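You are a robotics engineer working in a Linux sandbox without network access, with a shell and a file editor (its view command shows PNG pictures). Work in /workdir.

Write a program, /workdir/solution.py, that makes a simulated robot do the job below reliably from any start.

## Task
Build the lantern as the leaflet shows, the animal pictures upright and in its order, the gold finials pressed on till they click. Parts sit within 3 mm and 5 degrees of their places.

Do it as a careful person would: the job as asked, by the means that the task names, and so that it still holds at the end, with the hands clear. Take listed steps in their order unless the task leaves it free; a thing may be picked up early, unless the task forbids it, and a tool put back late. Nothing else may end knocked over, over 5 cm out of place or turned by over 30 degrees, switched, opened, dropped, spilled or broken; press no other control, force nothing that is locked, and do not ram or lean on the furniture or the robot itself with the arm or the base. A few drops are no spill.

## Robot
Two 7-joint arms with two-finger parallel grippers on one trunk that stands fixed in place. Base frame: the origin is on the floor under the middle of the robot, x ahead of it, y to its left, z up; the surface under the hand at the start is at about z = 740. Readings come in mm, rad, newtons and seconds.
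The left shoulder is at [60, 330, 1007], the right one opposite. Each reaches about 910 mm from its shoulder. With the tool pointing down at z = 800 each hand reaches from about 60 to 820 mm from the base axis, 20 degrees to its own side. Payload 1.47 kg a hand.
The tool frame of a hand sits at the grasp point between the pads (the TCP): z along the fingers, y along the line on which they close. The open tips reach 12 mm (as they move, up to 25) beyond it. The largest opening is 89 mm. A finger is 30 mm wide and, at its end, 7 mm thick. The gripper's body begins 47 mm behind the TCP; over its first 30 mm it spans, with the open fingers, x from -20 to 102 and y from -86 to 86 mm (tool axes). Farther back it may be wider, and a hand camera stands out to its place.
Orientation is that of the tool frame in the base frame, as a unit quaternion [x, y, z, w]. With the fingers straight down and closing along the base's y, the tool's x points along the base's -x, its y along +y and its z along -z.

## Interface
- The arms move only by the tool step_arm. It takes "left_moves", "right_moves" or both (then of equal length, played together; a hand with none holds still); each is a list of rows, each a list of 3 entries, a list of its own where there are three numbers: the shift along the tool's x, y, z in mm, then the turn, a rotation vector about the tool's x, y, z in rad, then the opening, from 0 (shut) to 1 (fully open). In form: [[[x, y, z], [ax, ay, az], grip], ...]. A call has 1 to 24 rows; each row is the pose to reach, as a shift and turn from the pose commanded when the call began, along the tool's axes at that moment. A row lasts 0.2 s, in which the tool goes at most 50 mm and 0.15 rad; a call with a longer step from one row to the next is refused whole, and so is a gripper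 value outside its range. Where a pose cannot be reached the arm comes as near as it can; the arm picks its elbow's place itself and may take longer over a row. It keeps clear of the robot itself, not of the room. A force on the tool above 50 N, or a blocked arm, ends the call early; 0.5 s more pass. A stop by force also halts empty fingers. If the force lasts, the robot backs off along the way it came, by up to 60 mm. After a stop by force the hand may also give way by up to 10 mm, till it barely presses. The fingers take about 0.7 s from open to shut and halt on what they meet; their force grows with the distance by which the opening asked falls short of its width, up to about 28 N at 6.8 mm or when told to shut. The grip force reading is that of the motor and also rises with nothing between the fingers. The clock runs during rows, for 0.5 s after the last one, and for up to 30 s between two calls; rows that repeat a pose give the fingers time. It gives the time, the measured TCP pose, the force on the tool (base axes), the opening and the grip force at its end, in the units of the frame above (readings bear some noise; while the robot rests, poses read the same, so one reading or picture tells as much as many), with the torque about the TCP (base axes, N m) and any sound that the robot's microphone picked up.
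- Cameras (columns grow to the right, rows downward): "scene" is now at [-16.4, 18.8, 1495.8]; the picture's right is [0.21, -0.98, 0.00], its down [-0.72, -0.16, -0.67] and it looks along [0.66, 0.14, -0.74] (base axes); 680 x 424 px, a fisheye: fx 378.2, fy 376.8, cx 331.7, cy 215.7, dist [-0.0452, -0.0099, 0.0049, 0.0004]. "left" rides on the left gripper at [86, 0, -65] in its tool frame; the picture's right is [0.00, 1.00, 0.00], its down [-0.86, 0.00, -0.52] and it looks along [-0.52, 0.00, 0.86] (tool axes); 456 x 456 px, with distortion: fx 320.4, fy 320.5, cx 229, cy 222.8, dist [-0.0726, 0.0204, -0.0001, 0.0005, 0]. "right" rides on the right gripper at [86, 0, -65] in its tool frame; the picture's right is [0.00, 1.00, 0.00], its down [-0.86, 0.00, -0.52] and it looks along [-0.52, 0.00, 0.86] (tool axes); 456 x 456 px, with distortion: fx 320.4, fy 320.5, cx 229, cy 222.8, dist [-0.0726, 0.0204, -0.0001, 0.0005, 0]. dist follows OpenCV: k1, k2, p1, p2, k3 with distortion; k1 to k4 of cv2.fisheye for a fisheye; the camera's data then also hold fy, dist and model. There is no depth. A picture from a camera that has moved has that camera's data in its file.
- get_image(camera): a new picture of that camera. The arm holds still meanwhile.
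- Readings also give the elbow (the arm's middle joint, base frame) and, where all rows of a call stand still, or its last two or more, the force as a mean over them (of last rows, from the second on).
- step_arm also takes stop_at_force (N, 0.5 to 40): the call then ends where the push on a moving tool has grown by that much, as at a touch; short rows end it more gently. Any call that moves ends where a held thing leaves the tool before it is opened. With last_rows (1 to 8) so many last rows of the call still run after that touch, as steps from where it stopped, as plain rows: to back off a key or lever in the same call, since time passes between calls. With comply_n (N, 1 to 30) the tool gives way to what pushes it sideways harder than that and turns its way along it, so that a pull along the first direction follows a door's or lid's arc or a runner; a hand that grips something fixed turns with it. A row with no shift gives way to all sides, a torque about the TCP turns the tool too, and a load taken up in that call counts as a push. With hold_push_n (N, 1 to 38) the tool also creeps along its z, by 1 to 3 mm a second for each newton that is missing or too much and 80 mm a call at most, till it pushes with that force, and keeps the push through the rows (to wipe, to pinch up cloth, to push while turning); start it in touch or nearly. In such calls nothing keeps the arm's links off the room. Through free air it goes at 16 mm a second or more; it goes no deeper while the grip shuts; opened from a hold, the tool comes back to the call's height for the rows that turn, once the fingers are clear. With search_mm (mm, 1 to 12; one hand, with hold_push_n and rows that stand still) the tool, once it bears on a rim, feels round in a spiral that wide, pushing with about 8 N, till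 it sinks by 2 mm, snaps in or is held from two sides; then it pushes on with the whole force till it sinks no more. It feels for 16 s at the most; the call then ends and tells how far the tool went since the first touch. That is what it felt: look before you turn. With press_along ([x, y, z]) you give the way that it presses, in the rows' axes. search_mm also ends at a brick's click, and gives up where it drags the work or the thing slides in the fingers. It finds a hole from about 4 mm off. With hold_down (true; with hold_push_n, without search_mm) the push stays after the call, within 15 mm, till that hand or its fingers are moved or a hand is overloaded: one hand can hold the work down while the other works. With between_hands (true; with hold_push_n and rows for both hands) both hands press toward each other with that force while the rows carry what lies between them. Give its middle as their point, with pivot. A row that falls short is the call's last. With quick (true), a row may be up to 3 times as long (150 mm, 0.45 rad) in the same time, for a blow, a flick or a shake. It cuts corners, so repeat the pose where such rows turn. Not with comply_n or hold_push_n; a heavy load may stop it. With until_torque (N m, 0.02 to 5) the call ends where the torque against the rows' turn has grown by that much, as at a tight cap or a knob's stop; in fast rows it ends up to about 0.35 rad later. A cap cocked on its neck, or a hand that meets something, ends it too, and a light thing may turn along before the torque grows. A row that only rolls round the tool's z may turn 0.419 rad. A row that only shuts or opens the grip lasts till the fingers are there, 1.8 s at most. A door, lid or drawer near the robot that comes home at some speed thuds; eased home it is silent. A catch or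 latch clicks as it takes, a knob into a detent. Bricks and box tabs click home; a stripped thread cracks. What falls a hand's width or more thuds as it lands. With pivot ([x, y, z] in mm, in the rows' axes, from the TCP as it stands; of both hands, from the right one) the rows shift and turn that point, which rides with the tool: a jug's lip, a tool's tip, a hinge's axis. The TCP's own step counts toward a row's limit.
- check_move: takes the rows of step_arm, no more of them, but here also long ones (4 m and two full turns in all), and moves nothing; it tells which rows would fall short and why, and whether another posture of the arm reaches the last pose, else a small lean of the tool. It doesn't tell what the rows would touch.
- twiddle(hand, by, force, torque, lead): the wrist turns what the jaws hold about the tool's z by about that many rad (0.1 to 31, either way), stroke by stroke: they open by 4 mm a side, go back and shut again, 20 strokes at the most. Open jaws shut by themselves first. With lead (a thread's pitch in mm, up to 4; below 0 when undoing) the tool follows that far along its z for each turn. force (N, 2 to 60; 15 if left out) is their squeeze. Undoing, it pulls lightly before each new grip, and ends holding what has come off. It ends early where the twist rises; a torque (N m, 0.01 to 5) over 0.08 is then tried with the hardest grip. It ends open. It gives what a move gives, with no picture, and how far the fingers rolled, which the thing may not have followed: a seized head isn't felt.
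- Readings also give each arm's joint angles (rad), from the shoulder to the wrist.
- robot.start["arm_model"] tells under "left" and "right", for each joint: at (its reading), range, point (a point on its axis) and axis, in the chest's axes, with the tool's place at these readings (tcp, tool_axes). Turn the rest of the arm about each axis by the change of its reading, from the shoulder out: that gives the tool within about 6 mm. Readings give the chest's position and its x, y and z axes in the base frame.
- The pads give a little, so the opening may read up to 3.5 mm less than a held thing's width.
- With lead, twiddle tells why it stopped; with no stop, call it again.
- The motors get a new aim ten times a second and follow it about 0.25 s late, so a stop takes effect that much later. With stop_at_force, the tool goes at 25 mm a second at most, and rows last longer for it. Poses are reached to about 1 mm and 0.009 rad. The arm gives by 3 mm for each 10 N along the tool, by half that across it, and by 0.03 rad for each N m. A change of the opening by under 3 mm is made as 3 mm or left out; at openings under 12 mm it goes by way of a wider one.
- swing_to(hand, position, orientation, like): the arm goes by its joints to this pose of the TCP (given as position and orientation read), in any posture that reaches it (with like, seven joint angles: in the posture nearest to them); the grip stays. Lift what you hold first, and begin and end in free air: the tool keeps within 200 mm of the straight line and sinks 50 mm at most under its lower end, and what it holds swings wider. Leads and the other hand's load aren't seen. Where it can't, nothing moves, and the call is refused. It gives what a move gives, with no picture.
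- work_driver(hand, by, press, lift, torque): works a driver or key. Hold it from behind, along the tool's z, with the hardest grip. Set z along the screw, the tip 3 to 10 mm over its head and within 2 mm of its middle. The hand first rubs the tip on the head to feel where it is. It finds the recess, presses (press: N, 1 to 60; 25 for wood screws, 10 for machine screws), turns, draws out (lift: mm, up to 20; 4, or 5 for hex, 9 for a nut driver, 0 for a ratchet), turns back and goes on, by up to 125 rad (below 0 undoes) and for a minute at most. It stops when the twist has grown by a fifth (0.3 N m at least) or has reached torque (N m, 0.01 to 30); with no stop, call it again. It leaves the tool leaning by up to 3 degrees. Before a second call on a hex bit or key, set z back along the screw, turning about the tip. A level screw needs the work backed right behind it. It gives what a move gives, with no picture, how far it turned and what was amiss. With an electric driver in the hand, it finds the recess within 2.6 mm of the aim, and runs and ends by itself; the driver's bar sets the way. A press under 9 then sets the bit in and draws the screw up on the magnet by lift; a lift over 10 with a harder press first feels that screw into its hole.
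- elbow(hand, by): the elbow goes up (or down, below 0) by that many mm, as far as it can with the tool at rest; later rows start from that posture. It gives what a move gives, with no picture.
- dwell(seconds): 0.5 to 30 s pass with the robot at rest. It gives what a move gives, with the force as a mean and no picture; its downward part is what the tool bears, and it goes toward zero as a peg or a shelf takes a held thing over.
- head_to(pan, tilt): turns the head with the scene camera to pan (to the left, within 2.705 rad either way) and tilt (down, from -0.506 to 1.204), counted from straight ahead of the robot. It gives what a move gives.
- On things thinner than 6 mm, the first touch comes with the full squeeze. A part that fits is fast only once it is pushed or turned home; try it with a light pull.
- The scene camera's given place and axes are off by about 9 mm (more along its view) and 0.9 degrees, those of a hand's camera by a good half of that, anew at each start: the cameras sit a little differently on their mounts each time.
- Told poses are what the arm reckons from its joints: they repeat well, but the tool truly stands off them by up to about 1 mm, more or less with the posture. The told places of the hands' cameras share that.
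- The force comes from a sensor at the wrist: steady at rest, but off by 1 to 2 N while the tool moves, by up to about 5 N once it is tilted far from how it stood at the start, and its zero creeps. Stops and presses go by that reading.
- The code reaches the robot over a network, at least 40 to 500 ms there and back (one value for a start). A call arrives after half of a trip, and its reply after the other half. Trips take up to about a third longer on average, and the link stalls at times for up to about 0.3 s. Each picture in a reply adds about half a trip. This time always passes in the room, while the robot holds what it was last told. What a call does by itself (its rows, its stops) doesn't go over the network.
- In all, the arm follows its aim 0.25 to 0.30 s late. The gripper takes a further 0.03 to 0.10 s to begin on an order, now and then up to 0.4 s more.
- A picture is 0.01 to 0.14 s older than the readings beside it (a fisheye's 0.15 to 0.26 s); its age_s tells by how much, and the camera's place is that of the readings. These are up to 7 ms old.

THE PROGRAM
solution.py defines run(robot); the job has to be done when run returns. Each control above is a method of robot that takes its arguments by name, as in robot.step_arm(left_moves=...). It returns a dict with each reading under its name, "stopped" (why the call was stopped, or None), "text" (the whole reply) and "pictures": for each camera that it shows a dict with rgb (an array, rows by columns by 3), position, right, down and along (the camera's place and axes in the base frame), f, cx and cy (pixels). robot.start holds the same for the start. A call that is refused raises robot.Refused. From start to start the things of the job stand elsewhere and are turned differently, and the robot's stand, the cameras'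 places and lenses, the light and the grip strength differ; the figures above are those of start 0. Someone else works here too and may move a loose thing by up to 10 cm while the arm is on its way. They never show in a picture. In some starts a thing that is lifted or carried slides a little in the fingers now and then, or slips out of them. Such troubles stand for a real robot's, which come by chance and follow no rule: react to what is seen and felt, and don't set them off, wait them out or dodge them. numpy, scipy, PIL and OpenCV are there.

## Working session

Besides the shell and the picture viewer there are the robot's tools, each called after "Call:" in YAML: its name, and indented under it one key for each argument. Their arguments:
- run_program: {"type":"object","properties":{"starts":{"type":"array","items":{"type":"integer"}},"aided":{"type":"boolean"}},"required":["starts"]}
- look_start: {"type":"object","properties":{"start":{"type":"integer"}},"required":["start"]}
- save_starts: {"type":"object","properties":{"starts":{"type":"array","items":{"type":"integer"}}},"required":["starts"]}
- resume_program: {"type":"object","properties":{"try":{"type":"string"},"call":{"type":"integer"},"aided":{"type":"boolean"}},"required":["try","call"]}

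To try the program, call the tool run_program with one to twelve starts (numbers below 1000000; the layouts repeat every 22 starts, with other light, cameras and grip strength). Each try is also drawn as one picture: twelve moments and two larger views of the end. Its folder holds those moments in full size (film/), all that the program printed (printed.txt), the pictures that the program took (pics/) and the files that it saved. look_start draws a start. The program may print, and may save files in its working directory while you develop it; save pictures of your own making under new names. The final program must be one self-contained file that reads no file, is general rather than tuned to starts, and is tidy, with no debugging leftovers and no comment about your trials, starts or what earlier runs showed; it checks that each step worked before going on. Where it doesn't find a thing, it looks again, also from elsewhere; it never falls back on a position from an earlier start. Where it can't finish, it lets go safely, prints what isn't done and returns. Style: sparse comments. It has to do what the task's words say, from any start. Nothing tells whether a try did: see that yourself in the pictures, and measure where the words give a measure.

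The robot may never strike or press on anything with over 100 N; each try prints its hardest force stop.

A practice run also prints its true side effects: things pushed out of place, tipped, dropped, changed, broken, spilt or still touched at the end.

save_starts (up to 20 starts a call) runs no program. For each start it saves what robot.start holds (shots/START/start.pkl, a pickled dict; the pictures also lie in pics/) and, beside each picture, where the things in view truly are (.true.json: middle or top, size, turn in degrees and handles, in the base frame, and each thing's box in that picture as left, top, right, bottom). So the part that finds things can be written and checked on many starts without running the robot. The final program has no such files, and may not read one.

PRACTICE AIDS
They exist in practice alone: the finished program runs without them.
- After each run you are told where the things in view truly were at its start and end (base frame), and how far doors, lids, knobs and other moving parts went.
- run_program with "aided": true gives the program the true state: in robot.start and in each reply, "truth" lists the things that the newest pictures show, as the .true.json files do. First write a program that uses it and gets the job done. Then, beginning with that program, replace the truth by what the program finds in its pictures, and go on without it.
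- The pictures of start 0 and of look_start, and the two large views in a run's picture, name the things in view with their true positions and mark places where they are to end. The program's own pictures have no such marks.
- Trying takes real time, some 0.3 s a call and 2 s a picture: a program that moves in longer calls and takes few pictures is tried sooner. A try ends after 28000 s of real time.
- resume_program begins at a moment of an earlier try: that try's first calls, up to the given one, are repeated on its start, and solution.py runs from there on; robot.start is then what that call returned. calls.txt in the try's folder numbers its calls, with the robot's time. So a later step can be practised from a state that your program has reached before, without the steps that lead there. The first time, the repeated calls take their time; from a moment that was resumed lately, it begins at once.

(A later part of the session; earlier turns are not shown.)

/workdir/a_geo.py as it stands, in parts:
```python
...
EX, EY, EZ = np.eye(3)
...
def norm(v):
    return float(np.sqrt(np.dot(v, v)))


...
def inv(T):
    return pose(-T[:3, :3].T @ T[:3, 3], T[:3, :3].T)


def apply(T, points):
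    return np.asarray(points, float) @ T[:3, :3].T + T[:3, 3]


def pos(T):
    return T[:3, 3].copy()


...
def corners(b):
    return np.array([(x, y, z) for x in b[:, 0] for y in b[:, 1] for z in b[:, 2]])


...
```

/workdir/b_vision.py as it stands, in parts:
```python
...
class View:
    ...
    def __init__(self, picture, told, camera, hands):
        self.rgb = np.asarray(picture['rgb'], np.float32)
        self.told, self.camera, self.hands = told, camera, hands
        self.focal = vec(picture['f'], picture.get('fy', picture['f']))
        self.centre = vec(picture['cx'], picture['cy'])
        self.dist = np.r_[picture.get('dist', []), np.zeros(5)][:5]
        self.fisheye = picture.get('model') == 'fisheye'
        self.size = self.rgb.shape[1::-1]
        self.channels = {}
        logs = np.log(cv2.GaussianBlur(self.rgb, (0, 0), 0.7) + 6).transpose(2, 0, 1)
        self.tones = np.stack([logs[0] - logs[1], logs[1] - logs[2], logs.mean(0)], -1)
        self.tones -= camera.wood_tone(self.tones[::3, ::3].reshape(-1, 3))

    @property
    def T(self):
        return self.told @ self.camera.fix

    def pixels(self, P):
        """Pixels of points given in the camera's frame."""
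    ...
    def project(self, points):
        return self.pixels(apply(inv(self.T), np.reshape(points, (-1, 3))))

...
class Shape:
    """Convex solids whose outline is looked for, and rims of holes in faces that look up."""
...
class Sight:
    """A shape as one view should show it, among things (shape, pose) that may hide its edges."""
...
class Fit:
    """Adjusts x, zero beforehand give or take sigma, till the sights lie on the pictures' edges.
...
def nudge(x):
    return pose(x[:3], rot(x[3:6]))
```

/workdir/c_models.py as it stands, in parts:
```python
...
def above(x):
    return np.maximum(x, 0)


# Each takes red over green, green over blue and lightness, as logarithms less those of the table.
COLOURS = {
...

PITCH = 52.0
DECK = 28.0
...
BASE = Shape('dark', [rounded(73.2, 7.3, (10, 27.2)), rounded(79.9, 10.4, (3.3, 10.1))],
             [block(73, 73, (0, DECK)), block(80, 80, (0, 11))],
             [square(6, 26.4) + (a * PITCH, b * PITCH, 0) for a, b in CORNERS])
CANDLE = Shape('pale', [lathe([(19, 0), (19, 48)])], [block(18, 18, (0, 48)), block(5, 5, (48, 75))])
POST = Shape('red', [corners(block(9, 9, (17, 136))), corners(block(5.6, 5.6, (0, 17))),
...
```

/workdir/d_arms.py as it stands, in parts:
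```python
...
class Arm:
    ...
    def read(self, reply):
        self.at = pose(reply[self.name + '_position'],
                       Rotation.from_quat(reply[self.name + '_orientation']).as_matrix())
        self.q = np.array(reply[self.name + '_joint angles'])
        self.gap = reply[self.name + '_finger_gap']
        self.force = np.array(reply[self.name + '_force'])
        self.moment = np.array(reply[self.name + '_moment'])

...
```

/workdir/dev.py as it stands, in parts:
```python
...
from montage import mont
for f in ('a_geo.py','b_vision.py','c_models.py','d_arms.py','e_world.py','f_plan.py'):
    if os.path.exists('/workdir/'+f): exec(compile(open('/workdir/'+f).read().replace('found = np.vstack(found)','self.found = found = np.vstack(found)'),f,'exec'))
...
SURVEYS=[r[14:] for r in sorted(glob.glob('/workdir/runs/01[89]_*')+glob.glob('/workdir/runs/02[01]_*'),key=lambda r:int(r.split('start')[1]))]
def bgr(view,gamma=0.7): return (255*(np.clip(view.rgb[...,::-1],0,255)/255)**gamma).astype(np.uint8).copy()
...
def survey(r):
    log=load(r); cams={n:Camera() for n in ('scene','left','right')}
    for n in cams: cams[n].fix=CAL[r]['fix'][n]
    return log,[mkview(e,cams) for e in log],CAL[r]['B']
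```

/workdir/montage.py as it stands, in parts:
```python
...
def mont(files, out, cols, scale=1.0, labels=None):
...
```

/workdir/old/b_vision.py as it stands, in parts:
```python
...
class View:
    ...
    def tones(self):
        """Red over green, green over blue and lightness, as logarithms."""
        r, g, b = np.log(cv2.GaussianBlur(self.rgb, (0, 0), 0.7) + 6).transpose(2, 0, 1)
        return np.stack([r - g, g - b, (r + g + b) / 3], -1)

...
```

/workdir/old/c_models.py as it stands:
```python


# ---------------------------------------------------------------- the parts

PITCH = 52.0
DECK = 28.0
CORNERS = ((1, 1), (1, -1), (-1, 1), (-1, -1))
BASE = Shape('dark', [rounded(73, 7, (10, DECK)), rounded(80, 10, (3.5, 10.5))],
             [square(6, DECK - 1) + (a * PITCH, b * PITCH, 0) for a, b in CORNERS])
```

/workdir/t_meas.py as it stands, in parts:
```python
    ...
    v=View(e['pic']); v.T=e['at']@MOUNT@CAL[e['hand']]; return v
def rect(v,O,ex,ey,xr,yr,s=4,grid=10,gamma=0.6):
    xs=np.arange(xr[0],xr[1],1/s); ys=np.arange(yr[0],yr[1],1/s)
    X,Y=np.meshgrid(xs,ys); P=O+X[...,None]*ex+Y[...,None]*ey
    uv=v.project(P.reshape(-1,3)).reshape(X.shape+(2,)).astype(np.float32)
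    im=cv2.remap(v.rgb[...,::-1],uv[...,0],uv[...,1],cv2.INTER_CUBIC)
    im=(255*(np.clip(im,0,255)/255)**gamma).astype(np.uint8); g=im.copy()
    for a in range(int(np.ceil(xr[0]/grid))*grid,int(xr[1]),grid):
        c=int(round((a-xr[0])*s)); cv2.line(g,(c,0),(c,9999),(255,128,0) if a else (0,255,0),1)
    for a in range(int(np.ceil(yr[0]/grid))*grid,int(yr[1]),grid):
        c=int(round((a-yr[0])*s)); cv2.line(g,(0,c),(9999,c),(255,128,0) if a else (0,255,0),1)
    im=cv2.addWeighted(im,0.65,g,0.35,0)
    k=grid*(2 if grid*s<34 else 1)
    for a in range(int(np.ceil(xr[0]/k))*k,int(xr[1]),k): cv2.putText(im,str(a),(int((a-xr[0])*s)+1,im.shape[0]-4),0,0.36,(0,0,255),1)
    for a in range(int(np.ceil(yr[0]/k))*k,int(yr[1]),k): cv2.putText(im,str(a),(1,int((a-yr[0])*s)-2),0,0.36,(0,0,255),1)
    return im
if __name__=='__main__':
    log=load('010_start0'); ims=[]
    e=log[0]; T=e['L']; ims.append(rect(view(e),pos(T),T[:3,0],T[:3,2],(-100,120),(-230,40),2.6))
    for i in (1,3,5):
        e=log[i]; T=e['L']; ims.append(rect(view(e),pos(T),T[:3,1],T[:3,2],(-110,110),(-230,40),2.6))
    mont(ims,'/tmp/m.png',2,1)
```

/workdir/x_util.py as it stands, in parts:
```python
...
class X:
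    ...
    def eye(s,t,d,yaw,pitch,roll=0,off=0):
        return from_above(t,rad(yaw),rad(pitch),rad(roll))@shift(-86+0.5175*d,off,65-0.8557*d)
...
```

View /tmp/m.png

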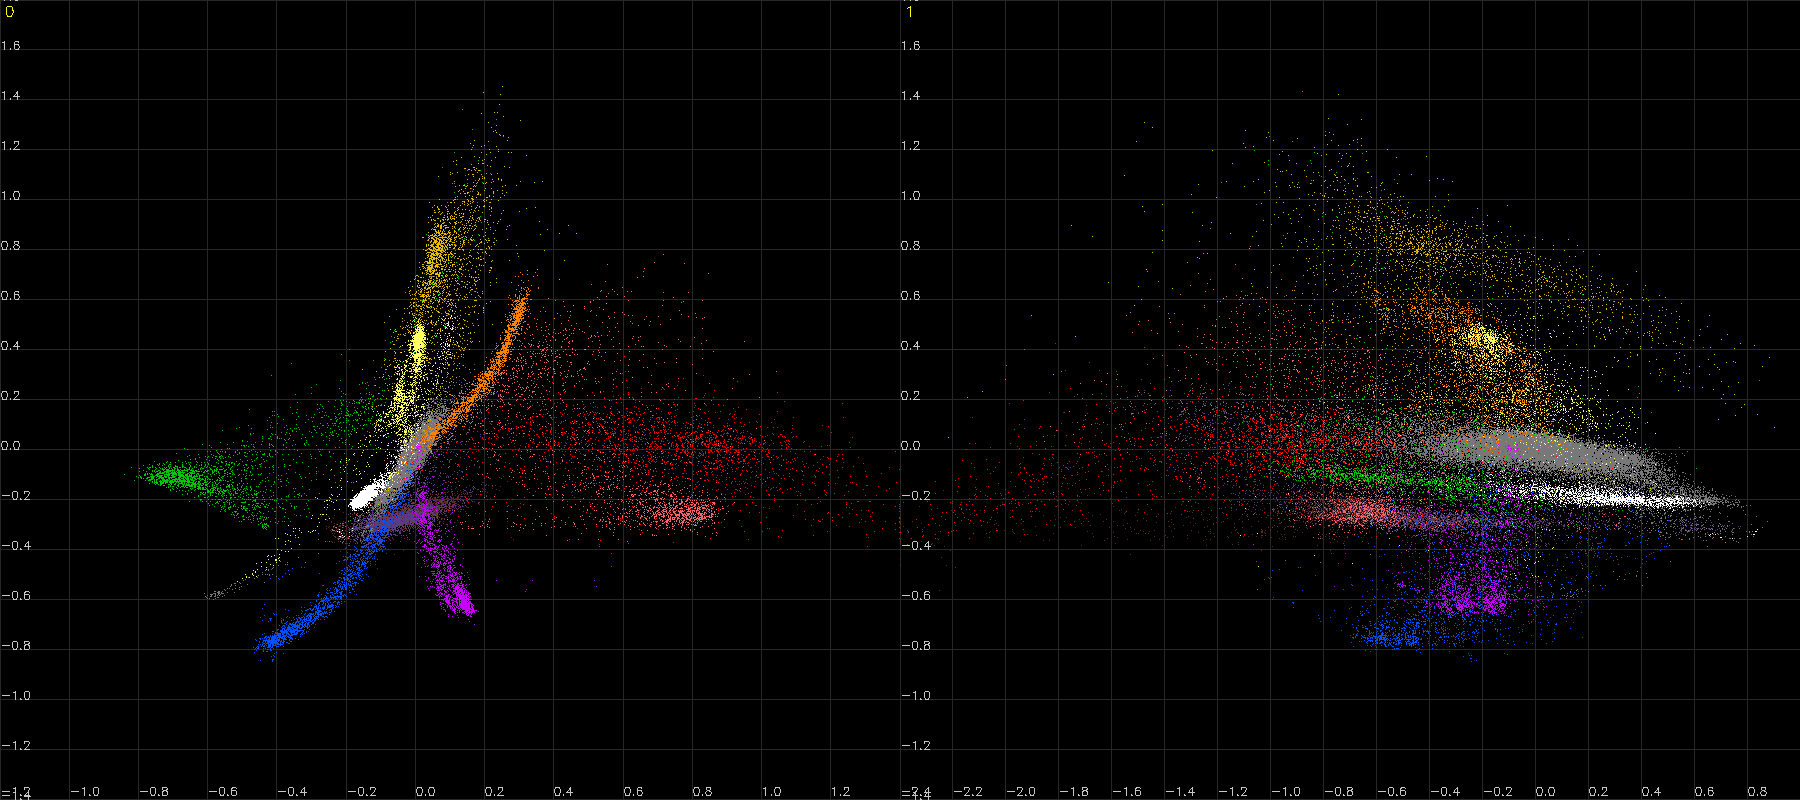

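```bash
cd /workdir && python3 - <<'E'
s=open('c_models.py').read()
a=s.index("# Each takes red"); b=s.index("PITCH = 52")
s=s[:a]+'''def toward(rg, gb, hue, start=0.0, width=0.1):
    """How far tones lie from `start` of the way to a hue, less what lies off to its side."""
    size = norm(hue)
    along, aside = (rg * hue[0] + gb * hue[1]) / size, np.abs(rg * hue[1] - gb * hue[0]) / size
    return ((along - 2.5 * above(aside - width)) / size - start) / (1 - start)


# Each takes red over green, green over blue and lightness, as logarithms less those of the table.
COLOURS = {
    'dark': lambda rg, gb, light: (1 - np.exp(light)) / 0.55,
    'hole': lambda rg, gb, light: -light,
    'stain': lambda rg, gb, light: above(toward(rg, gb, (-0.02, -0.33), 0.1, 0.2) - above(-gb - 0.5) / 0.2),
    'paper': lambda rg, gb, light: above(toward(rg, gb, (-0.18, -0.3), 0.1)),
    'wax': lambda rg, gb, light: above(-rg / 0.15 - above(-rg - 0.25) / 0.07 - above(-gb - 0.3) / 0.15
                                       - above(-light - 0.45) / 0.3),
    'red': lambda rg, gb, light: above(rg - 0.4 * above(gb) - 0.08) / 0.55,
    'gold': lambda rg, gb, light: above(toward(rg, gb, (0.08, 0.7), 0.1, 0.15)),
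    'green': lambda rg, gb, light: above(toward(rg, gb, (-0.62, -0.1), 0.15, 0.2)),
    'rabbit': lambda rg, gb, light: above(toward(rg, gb, (-0.01, 0.38), 0.1, 0.06)),
    'cat': lambda rg, gb, light: above(toward(rg, gb, (0.28, 0.45), 0.1, 0.08)),
    'dog': lambda rg, gb, light: above(toward(rg, gb, (-0.38, -0.78), 0.45)),
    'bear': lambda rg, gb, light: above(toward(rg, gb, (0.14, -0.62), 0.4)),
}

'''+s[b:]
s=s.replace("CANDLE = Shape('pale'","CANDLE = Shape('wax'")
open('c_models.py','w').write(s)
s=open('b_vision.py').read()
s=s.replace('''.reshape(-1, 3))

    @property''','''.reshape(-1, 3))
        light = self.tones[..., 2]
        self.tones[..., 1] += 0.12 * np.maximum(light, -0.8) + 0.3 * np.clip(light - 0.25, 0, 0.4)

    @property''')
open('b_vision.py','w').write(s)
s=open('dev.py').read()
s+='''def rect(v,O,ex,ey,xr,yr,s=4,grid=10,gamma=0.6):
    xs=np.arange(xr[0],xr[1],1/s); ys=np.arange(yr[0],yr[1],1/s)
    X,Y=np.meshgrid(xs,ys); P=O+X[...,None]*ex+Y[...,None]*ey
    uv=v.project(P.reshape(-1,3)).reshape(X.shape+(2,)).astype(np.float32)
    im=cv2.remap(bgr(v,gamma),uv[...,0],uv[...,1],cv2.INTER_CUBIC); g=im.copy()
    for a in range(int(np.ceil(xr[0]/grid))*grid,int(xr[1]),grid):
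        c=int(round((a-xr[0])*s)); cv2.line(g,(c,0),(c,9999),(255,128,0) if a else (0,255,0),1); cv2.putText(im,str(a),(c+1,im.shape[0]-4),0,0.36,(0,0,255),1)
    for a in range(int(np.ceil(yr[0]/grid))*grid,int(yr[1]),grid):
        c=int(round((a-yr[0])*s)); cv2.line(g,(0,c),(9999,c),(255,128,0) if a else (0,255,0),1); cv2.putText(im,str(a),(1,c-2),0,0.36,(0,0,255),1)
    return cv2.addWeighted(im,0.75,g,0.25,0)
def wire(v,groups,im=None,zoom=1,col=(0,255,0)):
    im=cv2.resize(bgr(v),None,fx=zoom,fy=zoom,interpolation=cv2.INTER_CUBIC) if im is None else im
    for blocks,T in groups:
        for b in blocks:
            C=apply(inv(v.T)@T,corners(b))
            for i in range(8):
                for k in (1,2,4):
                    if not i&k:
                        P=C[i]+(C[i|k]-C[i])*np.linspace(0,1,12)[:,None]; P=P[(P[:,2]>5)&(np.hypot(P[:,0],P[:,1])<(1.2 if not v.fisheye else 3)*P[:,2])]
                        if len(P)>1: cv2.polylines(im,[np.rint((v.pixels(P)+0.5)*zoom-0.5).astype(np.int32)],False,col,1)
    return im
'''
open('dev.py','w').write(s)
E
cat > t_fix.py <<'E'
from dev import *
def scene_fix(v,B):
    v.camera.fix=np.eye(4); S=[Sight(v,BASE)]
    f=Fit(S,lambda x:[inv(v.told@nudge(x))@B],[5,5,8,.012,.012,.012],(15,10,7,5,3,2)); v.camera.fix=nudge(f.x); return f
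ims=[]
for r in (SURVEYS[1],SURVEYS[14]):
    log,V,B=survey(r); scene_fix(V[0],B)
    O=pos(B)
    ims.append(rect(V[0],O,-EY,-EX,(-750,800),(-550,400),0.62,50))
    ims.append(rect(V[11],O,-EY,-EX,(100,720),(-480,0),1.2,50))
mont(ims,'/tmp/m.png',2,1)
E
python3 t_fix.py
```

```text
(no output)
```

View /tmp/m.png

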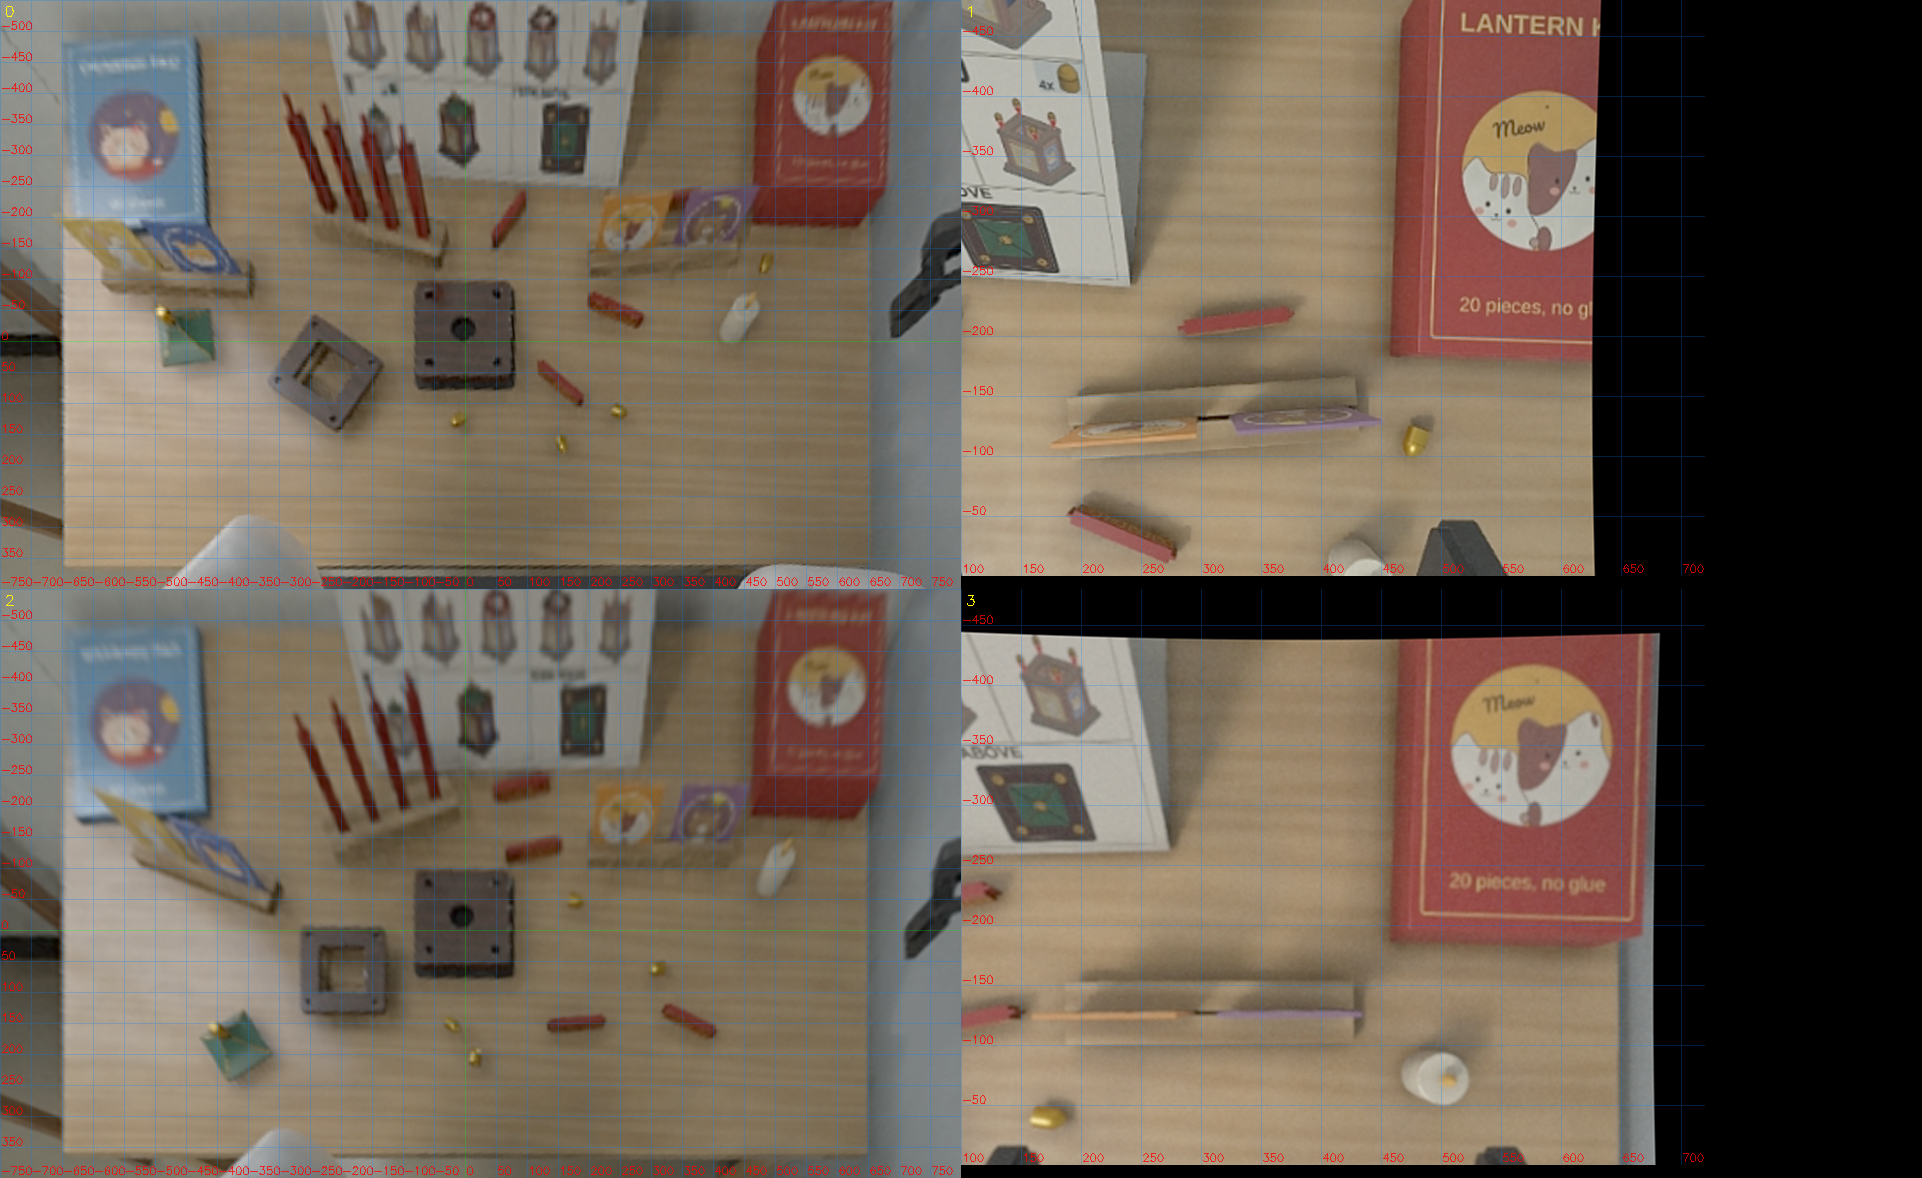

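```bash
cd /workdir && ls && cat mk.sh lg.sh && wc -l *.py && cat a_geo.py b_vision.py
```

```text
a_core.py
a_geo.py
b_vision.py
c_models.py
cal.pkl
cal0.pkl
cal2.pkl
cam.py
d_arms.py
dev.py
e1.py
e2.py
e3.py
e4.py
e5.py
e6.py
e7.py
e8.py
kin0.py
lg.sh
lib0.py
mk.sh
montage.py
old
pics
runs
shots
solution.py
start0
t2.py
t3.py
t_base.py
t_cal.py
t_col.py
t_fing.py
t_fing2.py
t_fix.py
t_grip.py
t_leaf.py
t_meas.py
t_q.py
t_reach.py
t_rect.py
t_show.py
tones.pkl
x_util.py
#!/bin/bash
cat "$@" > solution.py
#!/bin/bash
sed -e 's/stopped in row \([0-9]*\) (\(left\|right\) hand): the force on the tool changed by as.*/STOP \1/' -e 's/\(left\|right\) joints allow[^]]*\]//g' runs/$1/log.txt | cut -c1-${2:-200}
   269 a_core.py
   172 a_geo.py
   233 b_vision.py
    82 c_models.py
    10 cam.py
   145 d_arms.py
    78 dev.py
    44 e1.py
    40 e2.py
    18 e3.py
    36 e4.py
    34 e5.py
    30 e6.py
    41 e7.py
    28 e8.py
    16 kin0.py
    31 lib0.py
    14 montage.py
   670 solution.py
    13 t2.py
     7 t3.py
    21 t_base.py
    21 t_cal.py
    31 t_col.py
    69 t_fing.py
    69 t_fing2.py
    11 t_fix.py
    24 t_grip.py
     9 t_leaf.py
    49 t_meas.py
    11 t_q.py
    16 t_reach.py
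    12 t_rect.py
    10 t_show.py
    63 x_util.py
  2427 total
import cv2
import numpy as np
from scipy.spatial.transform import Rotation

TABLE = 740.0
FULL_GAP = 89.0
EX, EY, EZ = np.eye(3)
DOWN = np.diag([-1.0, 1.0, -1.0])
rad = np.radians


class Trouble(Exception):
    """A step did not work and may be tried again."""


class Lost(Trouble):
    """The held part left the fingers."""


# ---------------------------------------------------------------- geometry

def vec(*v):
    return np.array(v, float)


def norm(v):
    return float(np.sqrt(np.dot(v, v)))


def unit(v):
    return np.asarray(v, float) / norm(v)


def cross(a, b):
    return vec(a[1] * b[2] - a[2] * b[1], a[2] * b[0] - a[0] * b[2], a[0] * b[1] - a[1] * b[0])


def rot(v):
    return cv2.Rodrigues(np.asarray(v, float))[0]


def rotvec(R):
    return Rotation.from_matrix(R).as_rotvec()


def wrap(a, period=2 * np.pi):
    return (a + period / 2) % period - period / 2


def angle(a, b):
    return float(np.arctan2(norm(cross(a, b)), np.dot(a, b)))


def align(a, b):
    """Rotation vector of the shortest turn that takes direction a to b."""
    c = cross(a, b)
    return c / norm(c) * angle(a, b) if norm(c) > 1e-9 else np.zeros(3)


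def heading(v):
    return float(np.arctan2(v[1], v[0]))


def pose(p=(0, 0, 0), R=None):
    T = np.eye(4)
    T[:3, 3] = p
    if R is not None:
        T[:3, :3] = R
    return T


def shift(x=0.0, y=0.0, z=0.0):
    return pose((x, y, z))


def turn(v):
    return pose(R=rot(v))


def level(p, yaw):
    return pose(p, rot(yaw * EZ))


def inv(T):
    return pose(-T[:3, :3].T @ T[:3, 3], T[:3, :3].T)


def apply(T, points):
    return np.asarray(points, float) @ T[:3, :3].T + T[:3, 3]


def pos(T):
    return T[:3, 3].copy()


def yaw_of(T):
    return heading(T[:3, 0])


def tilt_of(T):
    return angle(T[:3, 2], EZ)


def raised(T, dz):
    return shift(z=dz) @ T


def from_above(p, yaw, pitch=0.0, roll=0.0):
    """Tool pose with the camera side toward yaw; pitch > 0 lifts the camera side."""
    return pose(p, rot((yaw + np.pi) * EZ) @ DOWN @ rot(pitch * EY) @ rot(roll * EX))


def between(A, B, n, laps=0):
    """n poses from A to B; the spin about the tool's axis takes `laps` extra turns."""
    lean_a, lean_b = align(-EZ, A[:3, 2]), align(-EZ, B[:3, 2])
    spin_a = heading(rot(-lean_a) @ A[:3, 0])
    spin = wrap(heading(rot(-lean_b) @ B[:3, 0]) - spin_a) + 2 * np.pi * laps
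    return [pose(pos(A) + (pos(B) - pos(A)) * s,
                 rot(lean_a + (lean_b - lean_a) * s) @ rot((spin_a + spin * s + np.pi) * EZ) @ DOWN)
            for s in np.arange(1, n + 1) / n]


def apart(A, B):
    return norm(pos(A) - pos(B)), norm(rotvec(A[:3, :3].T @ B[:3, :3]))


def block(x, y, z):
    """Lowest and highest corner of a box; a single number stands for that far either way."""
    return np.array([(-s, s) if np.isscalar(s) else sorted(s) for s in (x, y, z)], float).T


def corners(b):
    return np.array([(x, y, z) for x in b[:, 0] for y in b[:, 1] for z in b[:, 2]])


def skin(blocks, spacing):
    """Points spread over the faces of boxes."""
    points = []
    for low, high in blocks:
        step = max(spacing, (high - low).max() / 10)
        grid = np.stack(np.meshgrid(*[np.linspace(a, b, int(np.ceil((b - a) / step)) + 1)
                                      for a, b in zip(low, high)]), -1).reshape(-1, 3)
        points.append(grid[((grid == low) | (grid == high)).any(1)])
    return np.vstack(points)


class Boxes:
    """Boxes in the room, given as groups of (blocks, pose)."""

    def __init__(self, groups):
        items = [(b, T) for blocks, T in groups for b in blocks]
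        self.axes = np.array([T[:3, :3] for _, T in items]).reshape(-1, 3, 3)
        self.middle = np.array([apply(T, b.mean(0)) for b, T in items]).reshape(-1, 1, 3)
        self.half = np.array([(b[1] - b[0]) / 2 for b, _ in items]).reshape(-1, 1, 3)

    def distances(self, points, which=slice(None)):
        out = np.abs((points - self.middle[which]) @ self.axes[which]) - self.half[which]
        return np.sqrt((np.maximum(out, 0) ** 2).sum(-1)) + np.minimum(out.max(-1), 0)

    def room(self, points, enough=40.0):
        """Least distance from the points to any box, counted up to `enough`."""
        middle = (points.min(0) + points.max(0)) / 2
        near = self.distances(middle)[:, 0] < norm(points.max(0) - middle) + enough
        return float(min(enough, self.distances(points, near).min())) if near.any() else enough

    def cut(self, origin, points, grow=1.0):
        """Which of the lines from origin to the points meet a box."""
        start = (origin - self.middle) @ self.axes
        step = (points - origin) @ self.axes + 1e-9
        a, b = (-self.half - grow - start) / step, (self.half + grow - start) / step
        enter, leave = np.minimum(a, b).max(-1), np.maximum(a, b).min(-1)
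        return ((enter < leave) & (enter < 1) & (enter > 0)).any(0)


# ---------------------------------------------------------------- pictures

class View:
    """A picture and the pose of its camera: a told pose and a correction to it."""

    def __init__(self, picture, told, camera, hands):
        self.rgb = np.asarray(picture['rgb'], np.float32)
        self.told, self.camera, self.hands = told, camera, hands
        self.focal = vec(picture['f'], picture.get('fy', picture['f']))
        self.centre = vec(picture['cx'], picture['cy'])
        self.dist = np.r_[picture.get('dist', []), np.zeros(5)][:5]
        self.fisheye = picture.get('model') == 'fisheye'
        self.size = self.rgb.shape[1::-1]
        self.channels = {}
        logs = np.log(cv2.GaussianBlur(self.rgb, (0, 0), 0.7) + 6).transpose(2, 0, 1)
        self.tones = np.stack([logs[0] - logs[1], logs[1] - logs[2], logs.mean(0)], -1)
        self.tones -= camera.wood_tone(self.tones[::3, ::3].reshape(-1, 3))
        light = self.tones[..., 2]
        self.tones[..., 1] += 0.12 * np.maximum(light, -0.8) + 0.3 * np.clip(light - 0.25, 0, 0.4)

    @property
    def T(self):
        return self.told @ self.camera.fix

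    def pixels(self, P):
        """Pixels of points given in the camera's frame."""
        xy = P[:, :2] / np.maximum(P[:, 2:], 1.0)
        r2 = (xy ** 2).sum(1, keepdims=True) + 1e-12
        k = self.dist
        if self.fisheye:
            t2 = np.arctan(np.sqrt(r2)) ** 2
            xy = xy * np.sqrt(t2 / r2) * (1 + t2 * (k[0] + t2 * (k[1] + t2 * (k[2] + t2 * k[3]))))
        else:
            r2 = np.minimum(r2, 1.5)
            xy = (xy * (1 + r2 * (k[0] + r2 * (k[1] + r2 * k[4])) + 2 * (k[2] * xy[:, 1:] + k[3] * xy[:, :1]))
                  + r2 * vec(k[3], k[2]))
        return xy * self.focal + self.centre

    def project(self, points):
        return self.pixels(apply(inv(self.T), np.reshape(points, (-1, 3))))

    def on_level(self, uv, z):
        """Where the pixels' rays meet the height z."""
        K = np.array([[self.focal[0], 0, self.centre[0]], [0, self.focal[1], self.centre[1]], [0, 0, 1]])
        uv = np.array(uv, float).reshape(-1, 1, 2)
        xy = cv2.fisheye.undistortPoints(uv, K, self.dist[:4]) if self.fisheye else cv2.undistortPoints(uv, K, self.dist)
        rays = np.c_[xy.reshape(-1, 2), np.ones(len(uv))] @ self.T[:3, :3].T
        return pos(self.T) + rays * (z - self.T[2, 3]) / np.minimum(rays[:, 2:], -1e-3)

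    def inside(self, uv, margin=0):
        return ((uv >= margin) & (uv <= np.array(self.size) - 1 - margin)).all(-1)

    def paint(self, solids):
        """Mask of convex solids, each given by its corners in the camera's frame."""
        canvas = np.zeros(self.size[::-1], np.uint8)
        for P in solids:
            P = P[P[:, 2] > 5]
            if len(P) > 3:
                outline = cv2.convexHull(np.clip(self.pixels(P) * 8, -3e4, 3e4).astype(np.int32))
                cv2.fillConvexPoly(canvas, outline, 1, shift=3)
        return canvas

    def cover(self, groups):
        """Mask of the hands and of further groups of (blocks, pose)."""
        back = inv(self.T)
        return self.paint([apply(back @ T, corners(b)) for blocks, T in self.hands + groups for b in blocks])

    def channel(self, colour):
        """A picture that is near 1 on things of that colour and near 0 on the table."""
        if colour not in self.channels:
            self.channels[colour] = np.float32(COLOURS[colour](*self.tones.transpose(2, 0, 1)))
        return self.channels[colour]


class Camera:
    """What has been learnt about a camera: how it sits on its mount and how it sees the table's wood."""

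    def __init__(self):
        self.fix = np.eye(4)
        self.wood = vec(0.28, 0.46, 4.5)
        self.settled = False

    def wood_tone(self, tones):
        spread = vec(0.07, 0.12, 1.0) if self.settled else vec(0.17, 0.24, 0.9)
        wooden = (np.abs(tones - self.wood) < spread).all(1)
        if wooden.mean() < 0.06:
            return self.wood
        tone = np.median(tones[wooden], 0)
        if not self.settled:
            self.wood, self.settled = tone, True
        return tone


class Shape:
    """Convex solids whose outline is looked for, and rims of holes in faces that look up."""

    def __init__(self, colour, solids, blocks, rims=(), rim_colour='hole'):
        self.colour, self.rim_colour, self.blocks = colour, rim_colour, blocks
        groups = [np.asarray(g, float) for g in list(solids) + list(rims)]
        self.points = np.vstack(groups)
        ends = np.cumsum([0] + [len(g) for g in groups])
        index = [np.arange(a, b) for a, b in zip(ends, ends[1:])]
        self.solids, self.rims = index[:len(solids)], index[len(solids):]
        self.middle = (self.points.min(0) + self.points.max(0)) / 2


def lathe(profile, sides=32):
    t = (np.arange(sides) + 0.5) * 2 * np.pi / sides
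    return np.vstack([np.c_[r * np.cos(t), r * np.sin(t), np.full(sides, z)] for r, z in profile])


def square(half, z):
    return np.array([(half, half, z), (-half, half, z), (-half, -half, z), (half, -half, z)], float)


def rounded(half, radius, levels):
    t = np.linspace(0, np.pi / 2, 6)
    arc = np.c_[np.cos(t), np.sin(t)] * radius + half - radius
    ring = np.vstack([arc * s for s in ((1, 1), (-1, 1), (-1, -1), (1, -1))])
    return np.vstack([np.c_[ring, np.full(len(ring), z)] for z in levels])


def along_loop(view, P, loop, spacing):
    """Evenly spaced points of a closed loop: their two corners, blend and outward pixel normal."""
    uv = view.pixels(P[loop])
    edge = np.roll(uv, -1, 0) - uv
    length = np.hypot(*edge.T) + 1e-9
    ends = np.cumsum(length)
    count = int(min(ends[-1] / spacing, 600))
    at = (np.arange(count) + 0.5) * ends[-1] / max(count, 1)
    k = np.searchsorted(ends, at)
    part = 1 - (ends[k] - at) / length[k]
    a, b = loop[k], np.roll(loop, -1)[k]
    blend = part * P[a, 2] / (part * P[a, 2] + (1 - part) * P[b, 2])
    side = np.sign((uv[:, 0] * edge[:, 1] - uv[:, 1] * edge[:, 0]).sum())
    return a, b, blend, side * np.c_[edge[k, 1], -edge[k, 0]] / length[k, None]


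def find_edges(image, uv, normal, reach):
    """Where along each normal the image falls most steeply, and by how much."""
    steps = np.arange(-reach - 1.5, reach + 1.6, 0.5)
    side = np.c_[-normal[:, 1], normal[:, 0]]
    profile = 0
    for k in (-1, 0, 1):
        at = ((uv + k * side)[:, None] + normal[:, None] * steps[None, :, None]).astype(np.float32)
        profile = profile + cv2.remap(image, at[..., 0], at[..., 1], cv2.INTER_CUBIC,
                                      borderMode=cv2.BORDER_REPLICATE) / 3
    fall, steps = profile[:, :-4] - profile[:, 4:], steps[2:-2]
    peak = (fall[:, 1:-1] >= fall[:, :-2]) & (fall[:, 1:-1] >= fall[:, 2:])
    k = np.argmax(peak * fall[:, 1:-1] * np.exp(-0.5 * (steps[1:-1] / reach) ** 2), 1) + 1
    rows = np.arange(len(uv))
    a, b, c = fall[rows, k - 1], fall[rows, k], fall[rows, k + 1]
    return steps[k] + 0.25 * np.clip((a - c) / np.minimum(a - 2 * b + c, -1e-6), -1, 1), b * peak[rows, k - 1]


class Sight:
    """A shape as one view should show it, among things (shape, pose) that may hide its edges."""

    def __init__(self, view, shape, others=()):
        self.view, self.shape = view, shape
        self.screens = Boxes(view.hands + [(s.blocks, T) for s, T in others])
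        self.alike = Boxes([(s.blocks, T) for s, T in others if s.colour == shape.colour])

    def measure(self, M, reach):
        """Find the edges near where they lie when the shape's pose in the camera's frame is M."""
        view, shape = self.view, self.shape
        P = apply(M, shape.points)
        loops = [(s[cv2.convexHull(np.float32(P[s, :2] / P[s, 2:]), returnPoints=False).ravel()], True,
                  [P[other] for other in shape.solids if other is not s]) for s in shape.solids if P[s, 2].min() > 5]
        loops += [(r, False, []) for r in shape.rims if P[r, 2].min() > 5]
        found = [np.zeros((0, 8))]
        for loop, outer, rest in loops:
            a, b, blend, normal = along_loop(view, P, loop, 2.0)
            points = P[a] + (P[b] - P[a]) * blend[:, None]
            uv = view.pixels(points)
            keep = np.flatnonzero(view.inside(uv, 5))
            own = view.paint(rest)
            for out in (0.0, 2.0):
                u, v = np.rint(uv[keep] + out * normal[keep]).astype(int).T
                keep = keep[own[v, u] == 0]
            hidden = self.screens.cut(pos(view.T), apply(view.T, points[keep]))
            keep = keep[~(hidden | outer & self.alike.cut(pos(view.T), apply(view.T, 5 * points[keep])))]
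            if len(keep):
                image = view.channel(shape.colour if outer else shape.rim_colour)
                offset, strength = find_edges(image, uv[keep], normal[keep], reach)
                place = (uv[keep] * normal[keep]).sum(1) + offset
                found.append(np.c_[a[keep], b[keep], blend[keep], normal[keep], place, strength,
                                   np.full(len(keep), outer)])
        found = np.vstack(found)
        a, b = shape.points[found[:, :2].T.astype(int)]
        self.points, self.normal, self.place = a + (b - a) * found[:, 2:3], found[:, 3:5], found[:, 5]
        self.weight = np.clip((found[:, 6] - 0.06) / 0.14, 0, 1) * (0.5 + 0.5 * found[:, 7])

    def errors(self, M):
        return (self.view.pixels(apply(M, self.points)) * self.normal).sum(1) - self.place


class Fit:
    """Adjusts x, zero beforehand give or take sigma, till the sights lie on the pictures' edges.

    poses(x) gives for each sight its shape's pose in the camera's frame.
    """

    def __init__(self, sights, poses, sigma, reaches=(10, 7, 5, 3, 2, 2)):
        sigma = np.asarray(sigma, float)
        x = np.zeros(len(sigma))

        def errors(y):
            return np.concatenate([s.errors(M) for s, M in zip(sights, poses(y * sigma))])

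        for reach in reaches:
            for sight, M in zip(sights, poses(x * sigma)):
                sight.measure(M, reach)
            weight = np.concatenate([s.weight for s in sights])
            e = errors(x)
            J = np.column_stack([(errors(x + 0.01 * d) - e) / 0.01 for d in np.eye(len(x))])
            dx = np.zeros(len(x))
            for scale in (0.7 * reach, 0.4 * reach, 0.25 * reach, 0.25 * reach):
                w = weight / (1 + ((e + J @ dx) / scale) ** 2) ** 2
                H = J.T @ (J * w[:, None]) + np.eye(len(x))
                dx = -np.linalg.solve(H, J.T @ (w * e) + x)
            x += dx
        self.x = x * sigma
        self.spread = np.sqrt(np.diag(np.linalg.inv(H))) * sigma
        good = (np.abs(e + J @ dx) < 1.2) & (weight > 0.1)
        self.count, self.tried = int(good.sum()), len(good)
        self.score = self.count / max(self.tried, 12)


def nudge(x):
    return pose(x[:3], rot(x[3:6]))
```

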